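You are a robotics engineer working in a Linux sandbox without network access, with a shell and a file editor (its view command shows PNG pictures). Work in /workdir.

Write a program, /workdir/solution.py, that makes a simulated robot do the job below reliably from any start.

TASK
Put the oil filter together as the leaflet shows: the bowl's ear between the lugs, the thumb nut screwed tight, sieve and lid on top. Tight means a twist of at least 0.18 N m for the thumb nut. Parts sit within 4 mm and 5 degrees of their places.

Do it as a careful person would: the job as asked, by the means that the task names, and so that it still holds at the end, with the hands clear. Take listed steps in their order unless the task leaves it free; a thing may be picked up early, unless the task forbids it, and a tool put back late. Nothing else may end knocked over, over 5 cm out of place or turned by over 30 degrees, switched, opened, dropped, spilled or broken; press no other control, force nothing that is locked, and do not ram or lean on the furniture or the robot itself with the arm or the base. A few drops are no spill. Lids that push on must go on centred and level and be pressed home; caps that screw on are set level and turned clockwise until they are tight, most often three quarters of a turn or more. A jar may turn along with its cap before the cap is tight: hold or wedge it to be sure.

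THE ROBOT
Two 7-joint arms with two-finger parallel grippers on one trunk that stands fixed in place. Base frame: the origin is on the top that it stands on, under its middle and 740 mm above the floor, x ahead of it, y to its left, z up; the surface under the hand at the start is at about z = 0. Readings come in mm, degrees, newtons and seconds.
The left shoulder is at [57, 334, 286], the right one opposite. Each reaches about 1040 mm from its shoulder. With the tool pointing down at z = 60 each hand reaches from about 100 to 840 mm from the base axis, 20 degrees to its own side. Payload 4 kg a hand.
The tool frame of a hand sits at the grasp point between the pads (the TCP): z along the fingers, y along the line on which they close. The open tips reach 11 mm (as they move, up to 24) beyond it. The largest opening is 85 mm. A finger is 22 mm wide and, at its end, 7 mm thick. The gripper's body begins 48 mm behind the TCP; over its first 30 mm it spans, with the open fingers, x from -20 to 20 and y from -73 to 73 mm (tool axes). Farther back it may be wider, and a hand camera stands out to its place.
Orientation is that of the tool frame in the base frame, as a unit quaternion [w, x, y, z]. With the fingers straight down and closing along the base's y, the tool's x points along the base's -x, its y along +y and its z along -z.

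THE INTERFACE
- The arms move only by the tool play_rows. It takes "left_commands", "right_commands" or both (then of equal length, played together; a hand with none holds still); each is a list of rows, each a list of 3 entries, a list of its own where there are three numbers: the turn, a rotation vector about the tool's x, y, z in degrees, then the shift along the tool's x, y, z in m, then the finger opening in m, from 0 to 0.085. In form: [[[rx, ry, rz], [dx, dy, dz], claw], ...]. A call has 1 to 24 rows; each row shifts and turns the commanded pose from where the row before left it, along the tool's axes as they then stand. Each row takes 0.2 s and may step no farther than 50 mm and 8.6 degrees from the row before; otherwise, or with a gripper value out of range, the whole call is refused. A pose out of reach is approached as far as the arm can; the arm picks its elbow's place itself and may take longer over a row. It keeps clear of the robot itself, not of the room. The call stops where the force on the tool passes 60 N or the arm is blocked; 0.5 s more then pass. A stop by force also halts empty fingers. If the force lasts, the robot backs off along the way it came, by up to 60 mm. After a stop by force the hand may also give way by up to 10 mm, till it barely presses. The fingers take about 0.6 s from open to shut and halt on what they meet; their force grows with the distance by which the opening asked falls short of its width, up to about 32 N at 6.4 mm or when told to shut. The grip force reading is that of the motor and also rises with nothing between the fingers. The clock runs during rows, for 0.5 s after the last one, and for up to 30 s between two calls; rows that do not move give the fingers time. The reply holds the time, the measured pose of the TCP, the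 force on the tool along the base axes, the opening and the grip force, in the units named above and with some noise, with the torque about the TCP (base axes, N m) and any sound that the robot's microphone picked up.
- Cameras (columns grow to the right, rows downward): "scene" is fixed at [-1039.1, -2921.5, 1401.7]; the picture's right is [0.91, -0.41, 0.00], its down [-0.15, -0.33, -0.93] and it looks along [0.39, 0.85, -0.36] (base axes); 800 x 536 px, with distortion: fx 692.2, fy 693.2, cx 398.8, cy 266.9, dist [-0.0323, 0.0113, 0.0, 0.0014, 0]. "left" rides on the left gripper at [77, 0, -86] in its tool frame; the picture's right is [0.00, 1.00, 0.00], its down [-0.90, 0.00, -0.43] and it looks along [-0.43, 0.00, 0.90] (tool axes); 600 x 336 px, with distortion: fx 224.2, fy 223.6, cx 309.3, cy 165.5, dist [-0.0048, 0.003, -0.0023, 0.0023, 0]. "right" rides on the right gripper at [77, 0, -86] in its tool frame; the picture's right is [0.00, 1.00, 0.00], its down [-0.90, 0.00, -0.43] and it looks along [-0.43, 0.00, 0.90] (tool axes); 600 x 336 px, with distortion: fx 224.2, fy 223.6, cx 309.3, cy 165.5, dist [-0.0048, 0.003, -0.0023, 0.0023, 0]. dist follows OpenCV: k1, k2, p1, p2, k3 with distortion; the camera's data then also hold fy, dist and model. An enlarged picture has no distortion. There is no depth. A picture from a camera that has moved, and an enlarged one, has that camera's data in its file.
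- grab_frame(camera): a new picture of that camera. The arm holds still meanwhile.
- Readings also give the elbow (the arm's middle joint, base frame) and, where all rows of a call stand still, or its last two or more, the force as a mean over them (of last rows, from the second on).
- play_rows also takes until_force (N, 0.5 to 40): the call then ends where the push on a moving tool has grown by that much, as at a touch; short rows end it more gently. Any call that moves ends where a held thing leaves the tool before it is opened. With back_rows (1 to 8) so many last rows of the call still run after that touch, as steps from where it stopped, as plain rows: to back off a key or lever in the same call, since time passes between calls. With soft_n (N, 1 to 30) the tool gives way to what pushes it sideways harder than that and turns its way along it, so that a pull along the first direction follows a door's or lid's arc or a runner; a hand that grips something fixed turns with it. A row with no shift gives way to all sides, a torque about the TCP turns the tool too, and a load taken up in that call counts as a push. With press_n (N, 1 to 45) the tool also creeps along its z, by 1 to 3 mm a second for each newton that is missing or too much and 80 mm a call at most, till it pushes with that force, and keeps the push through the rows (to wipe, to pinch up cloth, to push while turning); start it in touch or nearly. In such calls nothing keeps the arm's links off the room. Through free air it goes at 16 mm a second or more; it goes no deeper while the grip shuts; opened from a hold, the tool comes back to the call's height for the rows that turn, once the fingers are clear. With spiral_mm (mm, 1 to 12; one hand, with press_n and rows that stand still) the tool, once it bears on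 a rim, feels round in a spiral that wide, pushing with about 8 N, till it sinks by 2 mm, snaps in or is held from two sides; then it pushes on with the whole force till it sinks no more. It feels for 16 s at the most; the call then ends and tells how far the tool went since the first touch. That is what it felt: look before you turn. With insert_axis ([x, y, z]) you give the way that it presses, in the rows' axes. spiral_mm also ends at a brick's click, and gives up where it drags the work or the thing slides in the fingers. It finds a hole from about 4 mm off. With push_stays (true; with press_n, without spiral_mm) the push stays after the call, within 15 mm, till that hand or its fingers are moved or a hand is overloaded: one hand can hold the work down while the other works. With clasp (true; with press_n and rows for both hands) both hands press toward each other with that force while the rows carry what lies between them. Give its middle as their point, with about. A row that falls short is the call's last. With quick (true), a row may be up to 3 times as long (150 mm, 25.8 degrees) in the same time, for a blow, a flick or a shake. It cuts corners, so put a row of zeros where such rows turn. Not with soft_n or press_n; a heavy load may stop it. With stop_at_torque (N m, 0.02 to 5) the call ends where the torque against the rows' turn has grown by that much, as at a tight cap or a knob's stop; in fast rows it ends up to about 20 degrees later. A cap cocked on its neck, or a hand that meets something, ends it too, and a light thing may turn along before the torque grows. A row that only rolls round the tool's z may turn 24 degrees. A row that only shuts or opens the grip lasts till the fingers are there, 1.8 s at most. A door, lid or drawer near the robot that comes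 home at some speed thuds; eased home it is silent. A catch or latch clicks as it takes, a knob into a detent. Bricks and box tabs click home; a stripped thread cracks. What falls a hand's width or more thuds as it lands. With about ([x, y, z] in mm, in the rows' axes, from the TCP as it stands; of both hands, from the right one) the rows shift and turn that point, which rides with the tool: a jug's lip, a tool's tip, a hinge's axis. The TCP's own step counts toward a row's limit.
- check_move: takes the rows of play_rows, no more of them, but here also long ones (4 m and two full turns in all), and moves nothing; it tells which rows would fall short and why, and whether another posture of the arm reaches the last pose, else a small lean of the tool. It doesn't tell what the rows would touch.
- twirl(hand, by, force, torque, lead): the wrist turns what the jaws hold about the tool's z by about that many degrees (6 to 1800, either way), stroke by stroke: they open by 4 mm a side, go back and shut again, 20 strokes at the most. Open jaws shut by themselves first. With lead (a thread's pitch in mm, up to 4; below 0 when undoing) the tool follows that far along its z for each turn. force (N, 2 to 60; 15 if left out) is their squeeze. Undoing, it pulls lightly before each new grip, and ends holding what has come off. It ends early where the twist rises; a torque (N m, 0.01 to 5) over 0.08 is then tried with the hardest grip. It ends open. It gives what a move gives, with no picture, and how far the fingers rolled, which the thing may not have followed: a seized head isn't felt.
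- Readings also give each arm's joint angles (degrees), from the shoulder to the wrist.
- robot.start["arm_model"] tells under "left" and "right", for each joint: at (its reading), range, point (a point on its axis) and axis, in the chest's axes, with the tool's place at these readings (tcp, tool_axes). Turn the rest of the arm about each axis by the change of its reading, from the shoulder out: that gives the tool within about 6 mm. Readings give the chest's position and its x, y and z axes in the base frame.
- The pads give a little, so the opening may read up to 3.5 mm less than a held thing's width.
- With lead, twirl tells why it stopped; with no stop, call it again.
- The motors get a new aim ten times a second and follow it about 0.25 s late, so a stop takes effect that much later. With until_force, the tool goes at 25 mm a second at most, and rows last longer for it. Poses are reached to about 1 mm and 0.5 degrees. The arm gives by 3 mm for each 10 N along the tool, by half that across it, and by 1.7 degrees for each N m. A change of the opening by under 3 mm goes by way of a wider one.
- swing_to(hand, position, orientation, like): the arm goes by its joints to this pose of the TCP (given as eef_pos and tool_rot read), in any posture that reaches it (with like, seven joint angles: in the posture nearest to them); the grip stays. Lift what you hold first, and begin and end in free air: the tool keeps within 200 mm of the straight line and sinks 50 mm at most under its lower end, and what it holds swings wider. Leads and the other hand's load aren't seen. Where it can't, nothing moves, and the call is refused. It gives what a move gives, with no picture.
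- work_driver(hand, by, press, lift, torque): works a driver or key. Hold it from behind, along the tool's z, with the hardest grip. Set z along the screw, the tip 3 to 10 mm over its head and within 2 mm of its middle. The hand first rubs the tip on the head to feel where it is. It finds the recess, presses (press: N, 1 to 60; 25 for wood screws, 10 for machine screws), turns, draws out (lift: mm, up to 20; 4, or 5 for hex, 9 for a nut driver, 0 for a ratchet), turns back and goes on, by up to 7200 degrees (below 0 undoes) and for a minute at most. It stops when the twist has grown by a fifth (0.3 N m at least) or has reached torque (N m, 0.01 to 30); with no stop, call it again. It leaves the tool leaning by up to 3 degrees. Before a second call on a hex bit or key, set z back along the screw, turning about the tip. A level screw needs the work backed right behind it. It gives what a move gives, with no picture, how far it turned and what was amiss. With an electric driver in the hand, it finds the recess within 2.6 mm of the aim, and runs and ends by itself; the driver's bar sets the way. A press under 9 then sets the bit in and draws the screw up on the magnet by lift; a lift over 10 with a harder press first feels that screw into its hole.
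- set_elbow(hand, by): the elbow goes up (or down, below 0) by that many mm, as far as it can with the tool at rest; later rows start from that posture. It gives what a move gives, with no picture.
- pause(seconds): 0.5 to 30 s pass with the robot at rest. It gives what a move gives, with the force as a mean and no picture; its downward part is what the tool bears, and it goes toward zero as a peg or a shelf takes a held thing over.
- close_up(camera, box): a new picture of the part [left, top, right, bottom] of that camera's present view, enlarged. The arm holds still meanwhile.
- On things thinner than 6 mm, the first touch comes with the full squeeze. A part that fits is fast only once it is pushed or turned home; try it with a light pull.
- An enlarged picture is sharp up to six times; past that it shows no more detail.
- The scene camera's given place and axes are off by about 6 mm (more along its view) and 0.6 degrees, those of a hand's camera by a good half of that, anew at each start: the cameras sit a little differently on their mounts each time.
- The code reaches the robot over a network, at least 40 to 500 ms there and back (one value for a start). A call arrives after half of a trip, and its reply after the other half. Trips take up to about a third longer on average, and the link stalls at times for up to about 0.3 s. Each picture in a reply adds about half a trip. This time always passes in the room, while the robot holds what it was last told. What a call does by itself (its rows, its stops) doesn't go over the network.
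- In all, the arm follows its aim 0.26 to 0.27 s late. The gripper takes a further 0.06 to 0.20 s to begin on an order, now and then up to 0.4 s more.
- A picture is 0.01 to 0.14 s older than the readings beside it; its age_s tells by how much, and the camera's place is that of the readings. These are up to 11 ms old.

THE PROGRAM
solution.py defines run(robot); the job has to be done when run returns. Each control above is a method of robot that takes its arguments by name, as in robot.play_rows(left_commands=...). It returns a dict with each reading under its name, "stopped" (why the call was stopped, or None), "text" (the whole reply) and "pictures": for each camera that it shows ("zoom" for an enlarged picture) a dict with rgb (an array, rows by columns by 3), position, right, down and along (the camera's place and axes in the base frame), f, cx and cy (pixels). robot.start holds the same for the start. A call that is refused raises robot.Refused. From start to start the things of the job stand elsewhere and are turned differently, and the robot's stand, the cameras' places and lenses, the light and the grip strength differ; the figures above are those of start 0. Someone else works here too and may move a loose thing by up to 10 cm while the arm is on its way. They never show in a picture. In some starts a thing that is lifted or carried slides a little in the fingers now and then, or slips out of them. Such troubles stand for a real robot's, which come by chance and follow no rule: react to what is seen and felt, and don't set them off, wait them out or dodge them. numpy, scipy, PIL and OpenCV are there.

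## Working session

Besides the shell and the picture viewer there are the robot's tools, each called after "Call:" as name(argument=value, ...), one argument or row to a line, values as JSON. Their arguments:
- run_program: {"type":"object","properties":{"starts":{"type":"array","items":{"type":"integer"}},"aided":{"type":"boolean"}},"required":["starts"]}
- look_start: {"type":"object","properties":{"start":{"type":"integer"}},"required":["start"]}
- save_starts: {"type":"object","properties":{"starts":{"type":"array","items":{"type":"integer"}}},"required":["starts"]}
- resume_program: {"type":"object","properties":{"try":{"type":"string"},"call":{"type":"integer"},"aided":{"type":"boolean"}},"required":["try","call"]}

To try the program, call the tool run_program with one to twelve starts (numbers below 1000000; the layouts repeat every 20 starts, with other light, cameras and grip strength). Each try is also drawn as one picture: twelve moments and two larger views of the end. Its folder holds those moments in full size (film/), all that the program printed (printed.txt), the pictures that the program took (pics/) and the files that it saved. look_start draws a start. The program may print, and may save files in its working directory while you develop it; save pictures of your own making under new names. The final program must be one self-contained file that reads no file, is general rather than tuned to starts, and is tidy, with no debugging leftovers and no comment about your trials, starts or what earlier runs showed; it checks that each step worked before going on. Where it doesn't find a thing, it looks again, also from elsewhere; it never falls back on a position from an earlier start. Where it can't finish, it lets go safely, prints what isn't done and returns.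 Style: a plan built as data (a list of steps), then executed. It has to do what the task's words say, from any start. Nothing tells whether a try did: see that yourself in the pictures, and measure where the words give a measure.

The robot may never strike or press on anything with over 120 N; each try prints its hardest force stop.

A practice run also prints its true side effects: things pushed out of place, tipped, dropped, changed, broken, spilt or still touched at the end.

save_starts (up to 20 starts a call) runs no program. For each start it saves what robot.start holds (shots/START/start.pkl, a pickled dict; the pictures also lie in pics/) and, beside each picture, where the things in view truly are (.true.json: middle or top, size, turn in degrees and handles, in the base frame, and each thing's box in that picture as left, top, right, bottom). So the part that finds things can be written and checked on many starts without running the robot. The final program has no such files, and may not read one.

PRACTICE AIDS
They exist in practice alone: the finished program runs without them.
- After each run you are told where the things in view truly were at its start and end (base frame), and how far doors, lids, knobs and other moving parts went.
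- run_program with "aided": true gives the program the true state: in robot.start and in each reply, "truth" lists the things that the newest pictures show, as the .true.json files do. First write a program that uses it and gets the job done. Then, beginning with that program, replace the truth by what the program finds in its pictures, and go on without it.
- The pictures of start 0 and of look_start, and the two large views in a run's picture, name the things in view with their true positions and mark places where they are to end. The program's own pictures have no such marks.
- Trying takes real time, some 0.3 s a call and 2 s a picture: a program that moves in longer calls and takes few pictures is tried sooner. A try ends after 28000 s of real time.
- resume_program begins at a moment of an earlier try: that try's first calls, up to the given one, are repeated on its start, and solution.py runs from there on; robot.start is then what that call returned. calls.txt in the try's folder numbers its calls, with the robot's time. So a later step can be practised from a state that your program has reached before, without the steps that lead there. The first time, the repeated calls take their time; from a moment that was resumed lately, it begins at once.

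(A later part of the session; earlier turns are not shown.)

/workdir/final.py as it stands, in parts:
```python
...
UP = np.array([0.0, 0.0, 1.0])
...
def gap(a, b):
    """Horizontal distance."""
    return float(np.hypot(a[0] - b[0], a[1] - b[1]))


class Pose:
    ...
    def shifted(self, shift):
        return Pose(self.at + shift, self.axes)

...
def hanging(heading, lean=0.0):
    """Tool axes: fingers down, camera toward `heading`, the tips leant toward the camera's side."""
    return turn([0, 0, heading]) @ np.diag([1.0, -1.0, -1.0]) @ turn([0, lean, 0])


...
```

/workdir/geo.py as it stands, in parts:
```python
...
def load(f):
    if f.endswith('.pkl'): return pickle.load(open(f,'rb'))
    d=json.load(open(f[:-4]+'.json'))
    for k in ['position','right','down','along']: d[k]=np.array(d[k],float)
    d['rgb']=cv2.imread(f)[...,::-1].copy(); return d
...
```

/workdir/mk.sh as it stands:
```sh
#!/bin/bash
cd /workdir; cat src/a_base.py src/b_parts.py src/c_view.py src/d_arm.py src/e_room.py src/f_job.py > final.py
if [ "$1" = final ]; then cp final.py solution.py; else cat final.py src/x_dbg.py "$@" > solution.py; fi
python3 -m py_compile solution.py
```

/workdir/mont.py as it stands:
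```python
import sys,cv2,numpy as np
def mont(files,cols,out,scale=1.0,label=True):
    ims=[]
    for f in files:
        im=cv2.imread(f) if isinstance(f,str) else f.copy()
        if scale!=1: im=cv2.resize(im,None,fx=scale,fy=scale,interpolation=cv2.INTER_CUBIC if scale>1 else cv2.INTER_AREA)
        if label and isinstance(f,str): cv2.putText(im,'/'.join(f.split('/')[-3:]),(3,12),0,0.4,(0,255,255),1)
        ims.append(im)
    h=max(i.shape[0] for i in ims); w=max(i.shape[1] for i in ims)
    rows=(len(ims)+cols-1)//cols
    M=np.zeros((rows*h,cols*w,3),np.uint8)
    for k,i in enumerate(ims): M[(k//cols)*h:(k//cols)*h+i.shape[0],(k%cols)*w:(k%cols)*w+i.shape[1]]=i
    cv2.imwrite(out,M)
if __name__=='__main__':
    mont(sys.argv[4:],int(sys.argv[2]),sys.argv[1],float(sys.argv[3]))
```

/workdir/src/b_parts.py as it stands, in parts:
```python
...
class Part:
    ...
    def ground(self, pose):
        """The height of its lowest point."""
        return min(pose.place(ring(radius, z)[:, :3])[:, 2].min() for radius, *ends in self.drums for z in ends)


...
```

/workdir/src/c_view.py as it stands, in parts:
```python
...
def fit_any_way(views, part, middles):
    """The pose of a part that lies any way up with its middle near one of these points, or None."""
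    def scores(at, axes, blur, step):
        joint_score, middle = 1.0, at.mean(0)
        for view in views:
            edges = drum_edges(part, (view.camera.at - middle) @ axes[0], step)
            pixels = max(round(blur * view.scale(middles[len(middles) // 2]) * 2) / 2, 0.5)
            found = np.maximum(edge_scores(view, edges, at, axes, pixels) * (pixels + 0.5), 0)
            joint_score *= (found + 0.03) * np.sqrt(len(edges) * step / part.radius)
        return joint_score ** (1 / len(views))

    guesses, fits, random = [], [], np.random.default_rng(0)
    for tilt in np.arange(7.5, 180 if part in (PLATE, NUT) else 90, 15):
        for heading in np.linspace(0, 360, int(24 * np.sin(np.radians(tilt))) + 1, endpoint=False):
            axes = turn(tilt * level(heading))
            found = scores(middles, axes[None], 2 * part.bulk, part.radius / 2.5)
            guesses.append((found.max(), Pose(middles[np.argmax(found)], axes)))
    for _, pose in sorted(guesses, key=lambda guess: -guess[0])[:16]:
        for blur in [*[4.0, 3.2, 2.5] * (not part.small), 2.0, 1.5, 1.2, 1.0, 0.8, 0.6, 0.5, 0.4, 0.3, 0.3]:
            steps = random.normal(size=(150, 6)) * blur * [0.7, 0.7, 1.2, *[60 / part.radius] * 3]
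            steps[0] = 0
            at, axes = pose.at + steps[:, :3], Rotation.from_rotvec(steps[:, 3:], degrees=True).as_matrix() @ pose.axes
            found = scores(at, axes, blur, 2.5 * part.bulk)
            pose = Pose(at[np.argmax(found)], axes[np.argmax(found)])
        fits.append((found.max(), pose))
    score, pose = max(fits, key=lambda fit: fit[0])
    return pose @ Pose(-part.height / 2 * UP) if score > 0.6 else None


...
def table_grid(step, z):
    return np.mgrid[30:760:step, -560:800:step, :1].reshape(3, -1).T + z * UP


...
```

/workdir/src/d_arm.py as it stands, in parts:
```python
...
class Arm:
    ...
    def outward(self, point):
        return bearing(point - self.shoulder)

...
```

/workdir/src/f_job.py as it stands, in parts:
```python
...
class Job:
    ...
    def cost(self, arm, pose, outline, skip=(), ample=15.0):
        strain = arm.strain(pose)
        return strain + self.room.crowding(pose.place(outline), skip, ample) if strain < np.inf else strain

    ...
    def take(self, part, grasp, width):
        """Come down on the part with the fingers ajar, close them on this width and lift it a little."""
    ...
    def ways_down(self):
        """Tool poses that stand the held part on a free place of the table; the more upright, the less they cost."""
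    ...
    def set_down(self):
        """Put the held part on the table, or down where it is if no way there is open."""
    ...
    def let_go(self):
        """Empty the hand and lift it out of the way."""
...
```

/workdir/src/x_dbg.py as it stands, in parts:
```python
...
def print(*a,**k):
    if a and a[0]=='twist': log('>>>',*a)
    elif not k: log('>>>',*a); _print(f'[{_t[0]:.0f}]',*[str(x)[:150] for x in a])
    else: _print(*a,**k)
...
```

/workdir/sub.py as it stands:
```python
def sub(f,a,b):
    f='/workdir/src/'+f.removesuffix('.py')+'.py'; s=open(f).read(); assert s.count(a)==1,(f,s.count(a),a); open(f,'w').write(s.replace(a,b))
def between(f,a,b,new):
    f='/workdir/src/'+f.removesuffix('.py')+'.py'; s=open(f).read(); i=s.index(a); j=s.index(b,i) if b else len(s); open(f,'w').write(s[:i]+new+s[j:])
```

```bash
cd /workdir && sed -n 371,700p src/f_job.py; cat src/x_dbg.py
```

```text
        if pose is None:
            raise Hitch(f"there is no room to look past the {part.name}")
        return pose

    def sight_base(self, joint, spin):
        """Carry the part to its base, and find the base anew."""
        arm, base = self.arm, joint.base
        for _ in range(4):
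            guess = self.room.places[base]
            self.travel(self.lookout(joint, spin))
            self.check_hold()
            view = self.view_of(base, guess, margin=15)
            view.hide_part(joint.part, view.tool @ arm.hold)
            pose = self.locate(view, base, guess, 4)
            if pose:
                turned = base is POT and fit_spin(view, base, pose, support=0.65)
                self.room.put(base, turned or pose)
                return
            view = arm.look()
            view.hide_part(joint.part, view.tool @ arm.hold)
            places = [place for place, score in likely_places(view, base, guess.at[2])
                      if score > 0.12 and gap(place.at, guess.at) < 150]
            if places:
                self.room.put(base, Pose(places[0].at, guess.axes))
        raise Hitch(f"can't see the {base.name} past the {joint.part.name}")

    def line_up(self, joint, spin):
        """Hold the part just over its guide; returns whether the way there was free."""
        arm, base = self.arm, joint.base
        self.travel(self.over_seat(joint, spin, joint.entry + 25))
        if arm.feel(self.over_seat(joint, spin, joint.entry + 5), step=5):
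            return False
        for _ in range(3):
            if joint.part.small:
                view = self.view_of(base, self.room.places[base], margin=8)
                view.hide_part(joint.part, view.tool @ arm.hold)
                pose = self.locate(view, base, self.room.places[base], 1.5)
                if pose is None:
                    return False
                self.room.put(base, pose)
            self.check_hold()
            start, goal = arm.pose, self.over_seat(joint, spin, joint.entry + 5)
            arm.move(goal)
            if gap(start.at, goal.at) < 1.5:
                break
        return True

    def insert(self, joint, spin):
        """Lower the part onto its guide; returns whether it went on."""
        arm, part = self.arm, joint.part
        lowest, enough = -4.0, 2.5
        if joint.entry > 20:  # it slides down the rest of the stud by itself; the knuckles stay out of the bowl
            hand = self.room.places[BOWL].local(
                self.over_seat(joint, spin, 0).place(hand_points(part.grip_width + RELEASE_SLACK)))
            too_wide = hand[np.hypot(hand[:, 0], hand[:, 1]) > BOWL.bore - 3]
            lowest = np.clip(BOWL.height + 3 - too_wide[:, 2].min(), lowest, joint.entry - THREADED)
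            enough = joint.entry - THREADED / 2

        def is_on():
            return (arm.pose @ arm.hold).at[2] - self.seat(joint).at[2] < enough

        arm.feel(self.over_seat(joint, spin, lowest), step=1.5)
        if joint.spiral and not is_on():
            arm.play([STILL] * 3, press_n=8, spiral_mm=joint.spiral)
            if part is NUT:
                self.check_hold()
        return is_on()

    def place(self, joint):
        arm, part = self.arm, joint.part
        spin, cost = self.best_spin(arm, joint, arm.hold, 130 if part is NUT else arm.roll(arm.pose))
        if cost == np.inf:
            raise Hitch(f"the {part.name} can't be set in place as it is held")
        for offset in (0, 2, -2, 0, 4, -4):  # an ear that has met a lug is tried to either side
            self.sight_base(joint, spin)
            if self.line_up(joint, spin + offset) and self.insert(joint, spin + offset):
                break
            arm.move(arm.pose.raised(20), step=10)
        else:
            raise Hitch(f"the {part.name} won't go on")
        if joint.press:
            arm.play([STILL] * 5, press_n=joint.press)
        if part is NUT:
            self.stroke((arm.pose @ arm.hold).at)
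        arm.release(part.grip_width + RELEASE_SLACK)
        self.room.places[part] = self.seat(joint)
        arm.move(arm.pose.raised(45), step=15)

    def is_home(self, joint, pose):
        seat = self.seat(joint)
        return (np.linalg.norm(pose.at - seat.at) < 6 and abs(pose.at[2] - seat.at[2]) < 3 and pose.tilt < 2.5
                and (joint.part.marker is None or abs(wrap(pose.spin - seat.spin)) < 8))

    def sits(self, joint, agree=any):
        """Whether the part is seen in its place; a small one in any or in all of three views."""
        part = joint.part
        if part.small:
            return agree(shows_face(self.study(BOWL, distance=170, roll=roll, lean=0), part, self.seat(joint))
                         for roll in (None, -70, 70))
        self.study(part)
        return self.is_home(joint, self.room.places[part])

    def assemble(self, joint):
        part = joint.part
        if not (part in self.disturbed and self.recover(joint)):
            self.pick(joint)
            self.place(joint)
            if not self.sits(joint):
                raise Hitch(f"the {part.name} isn't in its place")
        self.disturbed.discard(part)
        self.room.add_to_pile(part)

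    # ------------------------------------------------------ after a mishap

    def rim_grasps(self, part):
        """The ways of taking a small part by its rim, however it lies; those that help to right it cost less."""
        pose, (radius, low, high) = self.room.places[part], part.drums[0]
        outline, ground = hand_points(2 * radius), part.ground(pose)
        for angle in range(0, 360, 15):
            across = align(UP, pose.axis) @ level(bearing(pose.axis) + angle)
            for lean in range(-60, 61, 10) if abs(across[2]) < 0.2 else ():
                axes = align(level(bearing(across)), across) @ hanging(bearing(across) + 90, lean)
                nearest = (pose.place([0, 0, (low + high) / 2])
                           - (high - low) / 2 * abs(pose.axis @ axes[:, 2]) * axes[:, 2])
                for depth, shift in product((2.5, 5, 10), (0, -4, 4, -8, 8)):
                    grasp = Pose(nearest + axes @ [shift, 0, depth - tip_reach(2 * radius)], axes)
                    if grasp.place(outline)[:, 2].min() > ground + 1:
                        yield grasp, (angle_between(-grasp.axis, pose.axis) / 20 + 8 / depth + abs(shift) / 8
                                      + 10 * abs(across[2]) + 2 * self.failures(part, grasp))

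    def set_upright(self, part):
        """Take a part that lies askew or in the bowl, and put it on the table as upright as can be."""
        pose, plans = self.room.places[part], []
        ways = [(self.grasps, part.grip_width, pose.axis)] * int(pose.tilt < 70)
        ways += [(self.rim_grasps, 2 * part.drums[0][0], UP)] * part.small
        for (grasps, width, approach), arm in product(ways, self.arms.values()):
            outline = np.vstack([hand_points(width), hand_points(width + RELEASE_SLACK)])
            grasp, cost = self.cheapest(arm, grasps(part), outline, [part], ample=6)
            plans.append((cost + (arm is not self.arm), arm, grasp, width, approach))
        cost, arm, grasp, width, approach = min(plans, key=lambda plan: plan[0], default=[np.inf] * 5)
        if cost == np.inf:
            raise Hitch(f"no hand can get at the {part.name} as it lies")
        self.use(arm)
        arm.grip(width + (RELEASE_SLACK if part.small else 2 * APPROACH_SLACK))
        self.travel(grasp.shifted(approach * (part.radius + 15 if approach is UP else part.height - part.grip_z + 15)))
        self.take(part, grasp, width)
        self.let_go()

    def find_again(self, joint):
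        """Find a part that may have fallen; returns whether it is in its place."""
        part, pose = joint.part, None
        missing = self.search_near([part])
        if missing and part.small:
            self.study(BOWL)
            pose = self.examine(part, self.room.places[BOWL].place(IN_BOWL))
            if np.linalg.norm(pose.at - self.seat(joint).at) < 4.5 if pose else self.sits(joint, all):
                self.room.put(part, self.seat(joint))
                return True
        elif missing and self.room.aloft(part):
            pose = self.examine(part, part.middle(self.seat(joint)) + ON_PILE)
        if pose:
            self.room.put(part, pose)
            return False
        self.search_table(missing)
        return not part.small and np.linalg.norm(self.room.places[part].at - self.seat(joint).at) < 6 and self.sits(joint)

    def recover(self, joint):
        """Returns whether a part is in its place after a hitch. If not, it is left fit to be picked."""
        part = joint.part
        for _ in range(4):
            if self.find_again(joint):
                return True
            pose = self.room.places[part]
            if pose.tilt < 15 and not (part.small and pose.at[2] > 35):
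                return False
            self.set_upright(part)
        raise Hitch(f"the {part.name} won't stand upright")

    # ----------------------------------------------------------- screwing

    def stroke(self, axis):
        """Turn the held nut clockwise till the wrist nears its stop; returns why it stopped sooner, or None."""
        arm, start = self.arm, self.arm.pose
        goals = [Pose(axis).spun(-turned) @ start.shifted(-axis) for turned in np.arange(8, arm.roll(start) + 136, 8)]
        return arm.follow(goals, press_n=8, stop_at_torque=0.12)

    def snug(self):
        """Turn the seated nut on in small steps; returns the greatest twist that the wrist felt."""
        arm, twist = self.arm, 0.0
        for _ in range(int(min(arm.roll(arm.pose) + 150, 80) // 4)):
            arm.play([([0, 0, 2], np.zeros(3))] * 2 + [STILL] * 2, press_n=8)
            twist = max(twist, arm.reading("wrist_torque")[2])
            if twist > TWIST_AIM:
                break
        return twist

    def tighten(self):
        self.study(BOWL)
        top = self.room.places[BOWL].place([0, 0, 77.5])
        self.use(min(self.arms.values(),
                     key=lambda arm: arm.strain(Pose(top, hanging(arm.outward(top)))) + 0.5 * (arm is not self.arm)))
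        arm = self.arm
        arm.grip(NUT.grip_width + APPROACH_SLACK)
        self.travel(Pose(top + 40 * UP, hanging(arm.outward(top) + 135)))
        bowl = self.locate(self.view_of(BOWL, self.room.places[BOWL], margin=0), BOWL, self.room.places[BOWL], 2)
        if bowl is None:
            raise Hitch("the bowl is no longer where it was")
        self.room.put(BOWL, bowl)
        grasp = Pose([*bowl.at[:2], top[2]], arm.pose.axes)
        if arm.feel(grasp, step=4):
            raise Hitch("the fingers met something on their way to the nut")
        twists = [0.0]
        for _ in range(14):
            arm.grip(0)
            if abs(arm.width - NUT.grip_width) > 3:
                raise Hitch("the fingers missed the nut")
            if self.stroke(arm.pose.at):
                twists.append(self.snug())
            arm.release(NUT.grip_width + APPROACH_SLACK)
            if max(twists) > (TWIST_AIM if len(twists) < 3 else TWIST_LEAST):
                break
            back = 135 - arm.roll(arm.pose)
            arm.play([([0, 0, -back / (back // 24 + 1)], np.zeros(3))] * int(back // 24 + 1))
            arm.move(grasp)
        else:
            raise Hitch("the nut doesn't come tight")
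        arm.move(arm.pose.raised(45), step=15)
        print(f"The nut was tightened to {max(twists):.2f} N m.")

    # ------------------------------------------------------------ the end

    def ways_down(self):
        """Tool poses that stand the held part on a free place of the table; the more upright, the less they cost."""
        arm, outline = self.arm, self.arm.outline()
        outline_margin = 12 * (outline[:, 2] < -30)  # only the part or the fingers may come near the table
        for home, lean, roll in product([arm.load, *self.room.pile[1:]], range(-70, 71, 10), range(-150, 151, 30)):
            spot = self.room.homes[home].at
            turned = Pose([0, 0, 0], hanging(arm.outward(spot) + roll, lean))
            part, heights = turned @ arm.hold, turned.place(outline)[:, 2] - outline_margin
            fall = heights[outline[:, 2] > 0].min() - heights.min()
            yield (turned.shifted(spot - [*part.at[:2], heights.min()]),
                   part.tilt / 10 + abs(lean) / 40 + fall / 3 + abs(roll - arm.roll(arm.pose)) / 200
                   + gap(spot, arm.pose.at) / 300)

    def set_down(self):
        """Put the held part on the table, or down where it is if no way there is open."""
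        arm, part = self.arm, self.arm.load
        for _ in range(3):
            pose, _ = self.cheapest(arm, self.ways_down(), arm.outline(), [part], ample=30)
            with suppress(Hitch):
                if pose:
                    self.travel(pose.raised(15))
                break
            if not arm.load:
                return
        arm.feel(arm.pose.raised(-arm.pose.place(arm.outline())[:, 2].min() - 3), step=3)
        self.room.places[part] = arm.pose @ arm.hold

    def let_go(self):
        """Empty the hand and lift it out of the way."""
        arm = self.arm
        if arm.load:
            self.set_down()
        if arm.opening == 0:
            arm.release(min(arm.width + RELEASE_SLACK, 85))
        arm.move(arm.pose.raised(self.room.headway(arm.pose.place(arm.outline()), None)), step=15)

    def clear_hands(self):
        for arm in self.arms.values():
            self.rest(arm)


# ---------------------------------------------------------------------- plan

PLAN = (
    ("find the lid", Job.search, [LID]),
    ("calibrate the left camera", Job.calibrate, "left"),
    ("calibrate the right camera", Job.calibrate, "right"),
    ("find the other parts", Job.search, PARTS[1:]),
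    ("look at the pot", Job.study, POT),
    ("set the bowl in the pot, its ear between the lugs", Job.assemble, Joint(BOWL, POT, seat=44, entry=12)),
    ("put the felt disc on the stud", Job.assemble, Joint(FELT, BOWL, seat=4, entry=56)),
    ("put the cartridge on the stud", Job.assemble, Joint(CARTRIDGE, BOWL, seat=12, entry=48)),
    ("put the pressure plate on the stud", Job.assemble, Joint(PLATE, BOWL, seat=34, entry=26)),
    ("start the thumb nut on the stud", Job.assemble, Joint(NUT, BOWL, seat=54, entry=6, spiral=3.5)),
    ("screw the thumb nut tight", Job.tighten),
    ("set the sieve on the bowl", Job.assemble, Joint(SIEVE, BOWL, seat=70.5, entry=11.5, spiral=3.5)),
    ("put the lid on", Job.assemble, Joint(LID, SIEVE, seat=18, entry=8, spiral=3.5, press=12)),
    ("take the hands clear", Job.clear_hands),
)
TRIES = 8


def attempt(job, name, action, *arguments):
    """Carry out one step of the plan, afresh after each hitch; returns whether it worked."""
    for count in range(TRIES):
        try:
            if count:
                job.let_go()
            action(job, *arguments)
            return True
        except Hitch as hitch:
            print(f"{name}: {hitch}")
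    return False


def run(robot):
    job = Job(robot)
    for index, step in enumerate(PLAN):
        if not attempt(job, *step):
            with suppress(Hitch):
                job.let_go()
                job.clear_hands()
            print("Not done: " + "; ".join(name for name, *_ in PLAN[index:]))
            return
    print("The oil filter is put together.")


import pickle, time, traceback
np.set_printoptions(suppress=True,precision=2,linewidth=200)
_LOG=open('log.txt','w'); _N=[0]; _T={}; _t=[0]
def log(*a): print(*a,file=_LOG,flush=True)
_print=print
def print(*a,**k):
    if a and a[0]=='twist': log('>>>',*a)
    elif not k: log('>>>',*a); _print(f'[{_t[0]:.0f}]',*[str(x)[:150] for x in a])
    else: _print(*a,**k)
def true_pose(t):
    p={p.name:p for p in PARTS}[t['name']]; c=np.array(t['centre'],float); y=t['yaw']
    c=c-(12.2*level(y) if p is POT else 13.5*level(y) if p is BOWL else 0)-UP*(56 if p is POT else p.height/2)
    return Pose(c,turn([0,0,y]))
def show(f): return f'{f.pose.at.round(2)} tilt {f.pose.tilt:.1f} spin {f.pose.spin:.2f} sup {f.support:.2f} seen {f.seen:.2f}'
_call=Arm.call
def call(self,name,**k):
    try: r=_call(self,name,**k)
    except Hitch as h: log('REFUSED',h); raise
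    _N[0]+=1; _t[0]=r.get('t',_t[0])
    if r.get('pictures'):
        _T.clear(); _T.update({t['name']:t for t in r.get('truth') or []})
        for key,p in r['pictures'].items():
            p=dict(p); p['width']=self.width; p['mount']=self.mount.copy(); p['truth']=r.get('truth'); p['side']=self.side; p['hold']=None if not self.load else (self.load.name,self.hold.at,self.hold.axes)
            pickle.dump(p,open(f'p{_N[0]:03d}.pkl','wb'))
        log(f'  #{_N[0]} {self.side[0]} {name}')
        return r
    o={a:b for a,b in k.items() if 'commands' not in a}; n=sum(len(b) for a,b in k.items() if 'commands' in a)
    log(f'  #{_N[0]} {self.side[0]} {name[:4]} {n} {o or ""} t={r["t"]}',self.pose.at.round(1),f'roll {self.roll(self.pose):.0f} lean {180-self.pose.tilt:.1f} w',self.width,'F',self.reading('wrist_force'),'T',self.reading('wrist_torque'),'J',self.reading('joint angles').round().astype(int),'dE',int(np.linalg.norm(self.reading('elbow')-self.elbow(self.pose.place([0,0,-HAND])))),'' if not r['stopped'] else 'STOP '+r['stopped'][:130],r.get('heard') or '')
    if 'spiral_mm' in k or 'reach' in r['text'] or 'short' in r['text'] or 'sound' in r['text'] or 'hear' in r['text']: log('        text',[l for l in r['text'].split('\n') if not l.startswith(('left_','right_','t:','chest','truth'))][:4])
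    return r
Arm.call=call
_fp=fit_part
def fit_part(view,part,guess,spread,frame=np.eye(3)):
    f=_fp(view,part,guess,spread,frame); t=_T.get(part.name); e=''
    if t: e=f'err {(f.pose.place([0,0,part.height/2])-true_pose(t).raised(part.height/2).at).round(1)} ttilt {t["tilt"]} tyaw {t["yaw"]}'
    log('      fit',part.name,show(f),e); pickle.dump((_N[0],part.name,guess.at,guess.axes,spread,frame,f.pose.at,f.pose.axes,f.support,f.seen,view.free),_FITS); _FITS.flush(); return f
_FITS=open('fits.pkl','wb')
_fs=fit_spin
def fit_spin(view,part,pose,**k):
    f=_fs(view,part,pose,**k); log('      spin',part.name,f and f'{f.spin:.2f}'); return f
_fm=fit_mount
def fit_mount(*a):
    r=_fm(*a); log('      mount',r); return r
def _wrap(name):
    f=getattr(Job,name)
    def g(self,*a,**k):
        t=time.time(); log(f'{name}',*[getattr(getattr(x,'part',x),'name','') for x in a]); r=f(self,*a,**k)
        if name in('insert','sits','stroke','snug','recover'): log('   ->',name,r)
        if name=='plan_grasp': log('   ->',r[0].side,r[1].at,'roll',round(r[0].roll(r[1])),'lean',round(180-r[1].tilt),f'{time.time()-t:.1f}s')
        return r
    setattr(Job,name,g)
for _n in 'search study hover plan_grasp pick place sight_base line_up insert sits stroke snug let_go recover examine set_upright set_down'.split(): _wrap(_n)

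_follow=Arm.follow
def follow(self,goals,step=35.0,**o):
    r=_follow(self,goals,step,**o); m=self.pose.at-goals[-1].at
    if not r: log('        miss',m.round(1),turn_vector(self.pose.axes@goals[-1].axes.T).round(1))
    return r
Arm.follow=follow
_fa=fit_any_way
def fit_any_way(views,part,middles):
    t0=time.time(); p=_fa(views,part,middles); t=_T.get(part.name)
    log('      anyfit',part.name,len(views),None if not p else f'{p.place([0,0,part.height/2]).round(1)} tilt {p.tilt:.0f}','true',t and (t['centre'],t['tilt']),f'{time.time()-t0:.0f}s'); return p
```

```bash
cd /workdir && cat sub.py lg.sh dev.py; ls runs | tail -30; grep -n "set_upright\|set_down\|>>>\|anyfit" runs/027*148*/log.txt | head -40
```

```text
def sub(f,a,b):
    f='/workdir/src/'+f.removesuffix('.py')+'.py'; s=open(f).read(); assert s.count(a)==1,(f,s.count(a),a); open(f,'w').write(s.replace(a,b))
def between(f,a,b,new):
    f='/workdir/src/'+f.removesuffix('.py')+'.py'; s=open(f).read(); i=s.index(a); j=s.index(b,i) if b else len(s); open(f,'w').write(s[:i]+new+s[j:])
#!/bin/bash
# lg.sh RUN 'from-pattern' N [occurrence]
f=$(ls -d /workdir/runs/$1*| head -1)/log.txt
n=$(grep -n -- "$2" $f | sed -n "${4:-1}p" | cut -d: -f1)
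tail -n +$n $f | head -n $3 | sed -e "s/{'until_force': 5.0}/UF/; s/stopped in row/row/; s/ ttilt/ tt/; s/charcoal //; s/strainer //; s/pressure //; s/  */ /g" | cut -c1-150
import pickle,time,glob,sys,json,os
for f in ('a_base','b_parts','c_view'): exec(open(f'/workdir/src/{f}.py').read())
from mont import mont
MR=np.array([-0.02,0.35,-4.22,0.16,-0.19,-0.84]); ML=np.array([-1.2,-2.13,0.76,0.21,0.04,0.17])
def P(f):
    a,b=f.split('/'); return pickle.load(open(glob.glob(f'/workdir/runs/{a}*')[0]+'/'+b+'.pkl','rb'))
def V(f,m=None,w=85):
    p=P(f); v=View(p,p['mount'] if m is None else m,p.get('width',w)); v.p=p; return v
def draw(v,edges,pose,im=None,col=(0,255,0)):
    if im is None:
        im=v.rgb[...,::-1].copy(); cs,_=cv2.findContours(v.free,cv2.RETR_LIST,cv2.CHAIN_APPROX_SIMPLE); cv2.drawContours(im,cs,-1,(255,0,0),1)
    px=v.project(pose.place(edges[:,:3])); ok=unhidden(v,edges,pose)&v.sees(px)
    for u,w in px[ok]: im[int(round(w)),int(round(u))]=col
    return im
def show(f): return f'{f.pose.at.round(2)} tilt {f.pose.tilt:.1f} spin {f.pose.spin:.2f} sup {f.support:.2f} seen {f.seen:.2f}'
def pics(run,nums,cols=2,out='v/a.png',scale=1.0):
    ims=[]
    for n in nums:
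        im=np.ascontiguousarray(P(f'{run}/p{n:03d}')['rgb'][...,::-1]); cv2.putText(im,f'{run}/{n}',(3,14),0,0.5,(0,255,255),1); ims.append(im)
    mont(ims,cols,out,scale)
np.set_printoptions(suppress=True,precision=2,linewidth=170)
BYNAME={p.name:p for p in PARTS}
def true_pose(t):
    p=BYNAME[t['name']]; c=np.array(t['centre'],float); y=t['yaw']
    if p is POT: c=c-12.2*level(y)-UP*56
    elif p is BOWL: c=c-13.5*level(y)-UP*41
    else: c=c-UP*p.height/2
    return Pose(c,turn([0,0,y]))
def dataset():
    M=pickle.load(open('/workdir/mounts.pkl','rb'))
    for d in sorted(glob.glob('/workdir/runs/015_*')):
        idx,T=pickle.load(open(d+'/idx.pkl','rb')); r=d.split('/')[-1]
        def get(n,cal=True,r=r):
            p=P(f'{r}/p{n:03d}'); return V(f'{r}/p{n:03d}',M[r,p['side']] if cal else np.zeros(6))
        yield r,idx,T,get
025_start134
025_start135
025_start136
025_start137
025_start59
025_start70
026_start140
026_start141
026_start142
026_start143
026_start144
026_start145
026_start146
026_start147
026_start148
026_start149
026_start150
026_start151
027_start148
027_start152
027_start153
027_start154
027_start155
027_start156
027_start157
027_start158
027_start159
027_start160
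027_start161
027_start162
157:>>> DROP strainer bowl row 21/24 at [341. 351. 136.] off pile 170 call 73
158:>>> set the bowl in the pot, its ear between the lugs: dropped on purpose
178:      anyfit strainer bowl 3 [386.8 355.9  50.4] tilt 54 true ([390.0, 369.0, 49.0], 54) 89s
179:set_upright strainer bowl
190:set_down
238:>>> DROP strainer bowl row 9/22 at [320. 267. 134.] off pile 109 call 112
239:>>> set the bowl in the pot, its ear between the lugs: dropped on purpose
259:      anyfit strainer bowl 3 None true ([388.0, 297.0, 42.0], 57) 53s
274:      anyfit strainer bowl 3 [376.5 303.6  47.8] tilt 57 true ([388.0, 297.0, 42.0], 57) 41s
275:set_upright strainer bowl
285:>>> set the bowl in the pot, its ear between the lugs: the strainer bowl has left the fingers
305:      anyfit strainer bowl 3 None true ([385.0, 295.0, 42.0], 57) 34s
320:      anyfit strainer bowl 3 [366.4 295.9  47.2] tilt 52 true ([385.0, 295.0, 42.0], 57) 27s
321:set_upright strainer bowl
333:set_down
357:      anyfit strainer bowl 3 [206.7 484.8  56.8] tilt 57 true ([204.0, 495.0, 50.0], 57) 39s
358:set_upright strainer bowl
369:set_down
391:      anyfit strainer bowl 3 [175.2 498.7  57.8] tilt 58 true ([165.0, 501.0, 50.0], 57) 30s
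392:set_upright strainer bowl
403:set_down
424:      anyfit strainer bowl 3 [196.  502.2  57.3] tilt 57 true ([188.0, 510.0, 50.0], 57) 29s
425:set_upright strainer bowl
436:set_down
443:>>> set the bowl in the pot, its ear between the lugs: the strainer bowl won't stand upright
535:>>> RECOVERED strainer bowl
```

```bash
cd /workdir && ./lg.sh 027_start148 'set_upright' 26 1 | grep -v "miss \|close_up"; echo; ./lg.sh 027_start148 'set_upright' 26 4 | grep -v "miss \|close_up"; echo;  ./lg.sh 027_start148 'set_upright' 26 6 | grep -v "miss \|close_up"
```

```text
set_upright bowl
 #85 l play 1 t=220.0 [359. 356.2 223.8] roll 46 lean 0.3 w 32.5 F [-1. 0. -0.1] T [0.01 0.02 0. ] J [ 2 5 8 118 -1 57 -44] dE 2 
 #86 l play 23 t=225.3 [444.4 348.9 107.1] roll 156 lean 26.1 w 32.5 F [0.5 0.2 0.4] T [-0.02 -0.02 0.02] J [ 10 44 25 89 -16 77 -140] dE 66 
 #87 l play 24 UF t=230.7 [406.5 354.5 79.9] roll 155 lean 26.0 w 32.5 F [ 0.6 -0.7 -0.2] T [0.02 0. 0.02] J [ 11 44 25 99 -16 68 -138] dE 76 
 #88 l play 5 UF t=232.3 [398.1 356.1 73.8] roll 155 lean 25.6 w 32.5 F [ 0.8 -0.5 1.3] T [ 0.01 -0.03 0.01] J [ 10 43 25 101 -16 66 -137] dE 71 
 #89 l play 1 t=233.7 [397.9 356.2 73.6] roll 155 lean 25.6 w 7.4 F [-0.3 0.2 -0.6] T [-0.04 -0.02 0.03] J [ 10 43 25 101 -16 66 -137] dE 77 
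 #90 l play 3 t=234.9 [398.8 357.5 94.3] roll 155 lean 25.5 w 7.4 F [-0.2 0.1 -2.1] T [ 0.02 -0.03 0.02] J [ 11 41 26 100 -16 69 -137] dE 76 
let_go
set_down
 #91 l play 22 t=240.1 [184.6 471.1 83.8] roll 58 lean 29.8 w 7.4 F [ 0. 0.6 -1.8] T [0.05 0.04 0.02] J [-57 30 22 134 -31 51 0] dE 56 
 #92 l play 8 UF t=242.0 [181.5 470.5 72.3] roll 57 lean 29.8 w 7.4 F [-0.2 -0.3 -1.4] T [ 0.03 -0.01 -0.02] J [-58 32 22 134 -33 48 3] dE 57 STOP row
 #93 l play 1 t=243.0 [182.1 471.3 72.2] roll 57 lean 29.8 w 15.4 F [ 0.2 0.2 -0.8] T [ 0.05 0.02 -0.01] J [-58 32 22 134 -33 48 2] dE 56 
 #94 l play 6 t=244.8 [181.6 471.3 157.7] roll 57 lean 29.7 w 15.4 F [ 0.4 -0.3 0.9] T [0.06 0.02 0.02] J [-53 18 26 130 -22 64 -10] dE 44 
 #95 l play 1 t=246.5 [181.5 471.4 157.5] roll 57 lean 29.8 w 85.1 F [-0.6 -0.1 -0.8] T [-0.01 0.01 -0.03] J [-54 18 26 130 -22 64 -10] dE 42 
 #96 l play 24 t=252.1 [232.7 482.2 278.8] roll -77 lean 15.9 w 85.1 F [ 0.2 -0.2 0.8] T [ 0.04 0.01 -0.02] J [-50 -9 11 122 -15 69 102] dE 21 
 #97 l play 5 t=253.7 [142. 485.4 285.8] roll -92 lean 15.1 w 85.1 F [ 0.3 -0.2 -0.8] T [ 0. -0.01 -0.03] J [-59 -15 21 125 -9 75 111] dE 55 
 #98 l grab_frame
 fit bowl [185.88 459.49 7.49] tilt 0.3 spin -45.52 sup 0.73 seen 1.00 err [ 0.3 -0.7 -0.5] tt 0 tyaw 22.0
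 fit bowl [185.81 459.17 7.41] tilt 0.0 spin -45.52 sup 0.71 seen 1.00 err [ 0.3 -0.8 -0.6] tt 0 tyaw 22.0

set_upright bowl
 #182 l play 1 t=565.5 [192.6 467.8 222.8] roll 47 lean 0.3 w 32.7 F [-0.6 -0.4 0.4] T [ 0. -0.03 0.03] J [-44 -10 2 132 0 58 -47] dE 7 
 #183 l play 17 t=569.6 [253.9 526.8 111.6] roll -3 lean 27.7 w 32.7 F [ 0. -0.2 -0.3] T [0. 0.02 0.01] J [-46 33 -2 110 2 64 0] dE 13 
 #184 l play 24 UF t=575.0 [221.5 500.4 85.6] roll -4 lean 27.4 w 32.7 F [ 0.4 -0.5 0.8] T [-0.02 -0.01 0.01] J [-47 33 -2 119 3 55 0] dE 12 
 #185 l play 7 UF t=577.0 [213.6 493.5 77.8] roll -4 lean 27.4 w 32.7 F [0.3 0.7 0.8] T [-0.02 0.02 0. ] J [-47 34 -2 121 3 53 0] dE 10 
 #186 l play 1 t=578.2 [213.4 493.2 77.8] roll -5 lean 27.3 w 7.9 F [ 0.6 -0.5 -0.2] T [0. 0. 0.02] J [-47 33 -2 121 3 52 1] dE 12 
 #187 l play 3 t=579.5 [212. 492.3 97.7] roll -5 lean 27.2 w 7.9 F [ 0.9 -0.2 -1.7] T [ 0.03 -0.02 0. ] J [-47 30 -2 121 3 56 0] dE 13 
let_go
set_down
 #188 l play 18 t=583.8 [173.8 498.2 94.4] roll 50 lean 20.1 w 7.9 F [ 0.3 0.2 -1.8] T [0.02 0.03 0. ] J [-65 22 10 135 -21 43 -13] dE 16 
 #189 l play 8 UF t=585.8 [174.5 499.2 80.4] roll 50 lean 20.0 w 7.9 F [ 0. -0.2 0.4] T [ 0.02 -0.01 -0.03] J [-66 25 10 136 -23 40 -11] dE 15 STOP ro
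 #190 l play 1 t=587.0 [174.5 499.2 80.3] roll 50 lean 20.0 w 16.4 F [0.3 0.5 0. ] T [-0.02 0. 0.03] J [-66 25 10 136 -23 40 -11] dE 15 
 #191 l play 8 t=589.2 [174.5 501.1 195.7] roll 50 lean 19.9 w 16.4 F [ 0.2 -0.3 -0.5] T [ 0.02 -0.04 0. ] J [-61 8 14 126 -13 64 -24] dE 4 
 #192 l play 1 t=590.7 [174.5 501.1 195.4] roll 50 lean 20.0 w 85.2 F [ 0.9 -0.7 0.5] T [-0.02 0.01 -0.01] J [-61 8 14 126 -14 64 -24] dE 7 
 #193 l play 24 t=596.1 [217.9 482.8 306.2] roll -79 lean 15.1 w 85.2 F [-0.1 0.1 0.5] T [-0.02 0. -0.01] J [-58 -12 6 119 -14 75 103] dE 14 
 #194 l play 4 t=597.5 [146.3 483.9 311.4] roll -90 lean 15.2 w 85.2 F [0. 0.1 0. ] T [ 0. 0.02 -0.03] J [-62 -16 17 121 -10 80 109] dE 52 
 #195 l grab_frame
examine bowl 
 #196 l play 15 t=601.9 [166.8 490.5 221.1] roll -122 lean 0.1 w 85.2 F [-0.2 0.2 -0.1] T [-0.02 -0.02 -0.03] J [-54 -10 2 132 0 57 121] dE 10 

set_upright bowl
 #221 l play 1 t=714.9 [182.6 485.4 221.4] roll 46 lean 0.0 w 31.6 F [ 0.7 -0.1 -0.8] T [ 0. -0.02 -0.03] J [-48 -9 3 132 1 57 -47] dE 8 
 #222 l play 15 t=718.6 [215.6 562.3 112.1] roll 17 lean 27.6 w 31.6 F [-0.1 -0.5 0.1] T [-0.01 0. 0.02] J [-59 33 4 110 -7 64 -5] dE 4 
 #223 l play 24 UF t=724.0 [202.6 523.5 87.2] roll 19 lean 27.5 w 31.6 F [-0.7 0.7 -0.1] T [-0.01 0.04 0.02] J [-58 33 3 119 -8 56 -5] dE 4 
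 #224 l play 7 UF t=726.0 [200. 511.8 78.8] roll 20 lean 27.4 w 31.6 F [-0.4 0.9 0.7] T [-0.01 -0.01 -0.03] J [-58 33 3 121 -9 53 -5] dE 3 
 #225 l play 1 t=727.3 [199.9 512. 78.9] roll 20 lean 27.4 w 8.4 F [-0.4 0.8 0.4] T [-0.01 0.04 0. ] J [-58 33 3 121 -9 53 -5] dE 3 
 #226 l play 3 t=728.5 [199.6 511.6 98.8] roll 20 lean 27.4 w 8.4 F [ 0.2 0.6 -1.4] T [ 0.01 -0.02 0. ] J [-59 30 2 120 -8 56 -6] dE 2 
let_go
set_down
 #227 l play 13 t=731.9 [208.3 481.5 98.9] roll 0 lean 9.9 w 8.4 F [ 0.6 -1. -1.1] T [0.01 0. 0.01] J [-49 18 -3 136 1 36 -2] dE 13 
 #228 l play 9 UF t=733.9 [207.5 481.6 83.7] roll 0 lean 10.0 w 8.4 F [0.1 0.5 1. ] T [ 0. -0.03 -0.02] J [-48 21 -3 137 1 32 -1] dE 10 STOP row 7 (le
 #229 l play 1 t=734.9 [206.7 481.8 83.9] roll 0 lean 9.9 w 16.4 F [1.3 0. 0.2] T [0. 0. 0.01] J [-49 20 -3 137 2 32 -1] dE 13 
 #230 l play 7 t=736.9 [206.1 481.4 181.3] roll 0 lean 9.8 w 16.4 F [-0.5 0.2 -0.2] T [-0.04 0.03 0.03] J [-49 5 -3 129 0 56 0] dE 7 
>>> set the bowl in the pot, its ear between the lugs: the bowl won't stand upright
let_go
 #231 l play 1 t=737.7 [206. 481.3 180.9] roll 0 lean 9.9 w 16.4 F [0. 0.1 0.5] T [-0.02 -0.01 0.01] J [-49 5 -3 129 0 56 0] dE 7 
recover bowl
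 #232 l play 1 t=739.1 [206.2 482.1 180.6] roll -0 lean 10.0 w 85.2 F [-0.1 -0.4 0. ] T [-0.01 0.01 -0.03] J [-49 6 -2 129 0 56 0] dE 6 
 #233 l play 21 t=744.0 [144. 479.6 304.9] roll -90 lean 14.9 w 85.2 F [-0.4 0.2 -0.3] T [-0.02 0.01 0.01] J [-64 -17 15 122 -10 79 111] dE 51 
```

```bash
cd /workdir && cat > /tmp/e.py <<'EOF'
from sub import *
sub('c_view','''    score, pose = max(fits, key=lambda fit: fit[0])
    return pose @ Pose(-part.height / 2 * UP) if score > 0.6 else None''','''    score, pose = max(fits, key=lambda fit: fit[0])
    pose = pose @ Pose(-part.height / 2 * UP)
    return pose if score > 0.6 * part.bulk and part.ground(pose) > -6 else None''')
between('f_job','    def ways_down(self):','    def set_down(self):','''    def ways_down(self):
        """Tool poses that stand the held part on the table; the more upright, the less they cost."""
        arm, here, outline = self.arm, self.arm.pose, self.arm.outline()
        spots = [self.room.homes[part].at for part in (arm.load, *self.room.pile[1:])]
        spots += [spot for spot in table_grid(60, 0) if gap(spot, here.at) < 170 and spot[0] > 140]
        for lean in range(-70, 71, 10):
            heights = outline @ hanging(0, lean)[2] - 12 * (outline[:, 2] < -30)  # the hand's body keeps off the table
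            fall = heights[outline[:, 2] > 0].min() - heights.min()
            for spot, roll in product(spots, range(-150, 151, 30)):
                turned = Pose([0, 0, 0], hanging(arm.outward(spot) + roll, lean))
                part = turned @ arm.hold
                yield (turned.shifted([*spot[:2] - part.at[:2], -heights.min()]),
                       part.tilt / (10 if arm.load.small else 3) + abs(lean) / 40 + fall / 3
                       + abs(roll - arm.roll(here)) / 200 + gap(spot, here.at) / 300)

''')
sub('f_job','''        self.take(part, grasp, width)
        self.let_go()''','''        self.take(part, grasp, width)
        self.let_go()''')
EOF
python3 /tmp/e.py; grep -n "homes" src/*.py; cat t_any3.py; cat t_drop.py | head -40
```

```text
src/e_room.py:32:        self.homes = {}     # part: where it was first found
src/e_room.py:44:        self.homes.setdefault(part, pose)
src/f_job.py:605:        spots = [self.room.homes[part].at for part in (arm.load, *self.room.pile[1:])]
exec(open('/workdir/t_tip.py').read().split("def rep")[0])
import re,sys
src=open('/workdir/src/c_view.py').read(); exec(src[src.index('def fit_any_way'):src.index('def fit_mount')].replace("return pose @ Pose(-part.height / 2 * UP) if score > 0.6 else None","return pose @ Pose(-part.height / 2 * UP),score"))
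NEARBY = np.mgrid[-21:22:3.5, -21:22:3.5, -15:21:5].reshape(3, -1).T
cases=[]
for f in sorted(glob.glob('runs/02[67]_*/log.txt')):
    run=f.split('/')[1]; ns=[]
    for l in open(f):
        if l.startswith('examine'): ns=[]
        m=re.search(r'#(\d+) . close_up',l)
        if m: ns.append(int(m[1]))
        m=re.search(r'anyfit (.*?) (\d) (.*) true (.*) \d+s',l)
        if m: cases.append((run,ns[:],BYNAME[m[1]],m[3],eval(m[4])))
k=int(sys.argv[1])
for run,ns,part,old,true in cases[k::2]:
    views=[V(f'{run}/p{n:03d}') for n in ns]
    # the point that was looked at
    A=np.zeros((3,3)); b=np.zeros(3)
    for v in views:
        c=(np.array(v.rgb.shape[1::-1])/2-v.centre)/v.focal; d=unit(v.camera.axes@[*c,1]); M=np.eye(3)-np.outer(d,d); A+=M; b+=M@v.camera.at
    pt=np.linalg.solve(A,b)
    if pt[2]>75: continue
    pt[2]=0.75*part.radius
    mid=pt+NEARBY*[2,2,1]
    views=[masked(v,[part,LID]) for v in views]; views=[v for v in views if v.sees(v.project(mid)).mean()>0.5][:3]
    if len(views)<2: print(run,ns[0],'few views',int(gap(pt,true[0]))); continue
    t0=time.time(); p,s=fit_any_way(views,part,mid)
    print(run[4:],ns[0],part.name[-5:],'off',int(gap(pt,true[0])),f'score {s:.2f} err',(part.middle(p)-true[0]).round(),f'tilt {p.tilt:.0f}/{true[1]} ground {part.ground(p):.0f} old {old[-7:]} {time.time()-t0:.0f}s',flush=True)
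exec(open('/workdir/dev.py').read())
D=[(70,169),(101,114),(102,163),(103,113),(104,135),(105,137),(106,196),(107,107),(108,156),(109,133),(111,165),(112,182)]
if __name__=='__main__':
    ims=[]
    for s,n in D:
        im=np.ascontiguousarray(P(f'023_start{s}/p{n:03d}')['rgb'][:,132:468,::-1]); cv2.putText(im,f'{s}',(3,14),0,0.5,(0,255,255),1); ims.append(im)
    mont(ims,4,'v/a.png',1.0)
```

```bash
cd /workdir && cat > /tmp/e.py <<'EOF'
from sub import *
sub('f_job','''        spots = [self.room.homes[part].at for part in (arm.load, *self.room.pile[1:])]
        spots += [spot for spot in table_grid(60, 0) if gap(spot, here.at) < 170 and spot[0] > 140]
''','''        spots = [(self.room.homes[part].at, 0) for part in (arm.load, *self.room.pile[1:])]
        spots += [(spot, 1.5) for spot in table_grid(60, 0) if gap(spot, here.at) < 200 and spot[0] > 140]
''')
sub('f_job','''            for spot, roll in product(spots, range(-150, 151, 30)):''','''            for (spot, cost), roll in product(spots, range(-150, 151, 30)):''')
sub('f_job','''                       part.tilt / (10 if arm.load.small else 3) + abs(lean) / 40 + fall / 3''','''                       cost + part.tilt / (10 if arm.load.small else 3) + abs(lean) / 40 + fall / 3''')
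EOF
python3 /tmp/e.py; python3 - <<'EOF'
import json,glob,numpy as np
r={}
for f in sorted(glob.glob('/workdir/shots/*/pics/*scene*.true.json')+glob.glob('/workdir/shots/*/*scene*.true.json')):
    d=json.load(open(f)); d=d if isinstance(d,list) else d.get('things') or d
    for t in d:
        r.setdefault(t['name'],[]).append(t['centre'][2])
for k,v in r.items(): print(k,len(v),min(v),max(v))
EOF
```

```text
oil pot 20 56.0 56.0
strainer bowl 20 49.0 49.0
felt disc 19 4.0 12.0
charcoal cartridge 19 11.0 19.0
pressure plate 20 7.0 15.0
crumb sieve 20 21.0 21.0
oil pot lid 20 27.0 27.0
thumb nut 20 17.0 17.0
oil filter leaflet 20 133.0 133.0
grey prep board 17 4.0 4.0
beige prep board 20 7.0 7.0
```

```bash
cd /workdir && ./mk.sh && tail -5 solution.py
```

```text
Arm.follow=follow
_fa=fit_any_way
def fit_any_way(views,part,middles):
    t0=time.time(); p=_fa(views,part,middles); t=_T.get(part.name)
    log('      anyfit',part.name,len(views),None if not p else f'{p.place([0,0,part.height/2]).round(1)} tilt {p.tilt:.0f}','true',t and (t['centre'],t['tilt']),f'{time.time()-t0:.0f}s'); return p
```

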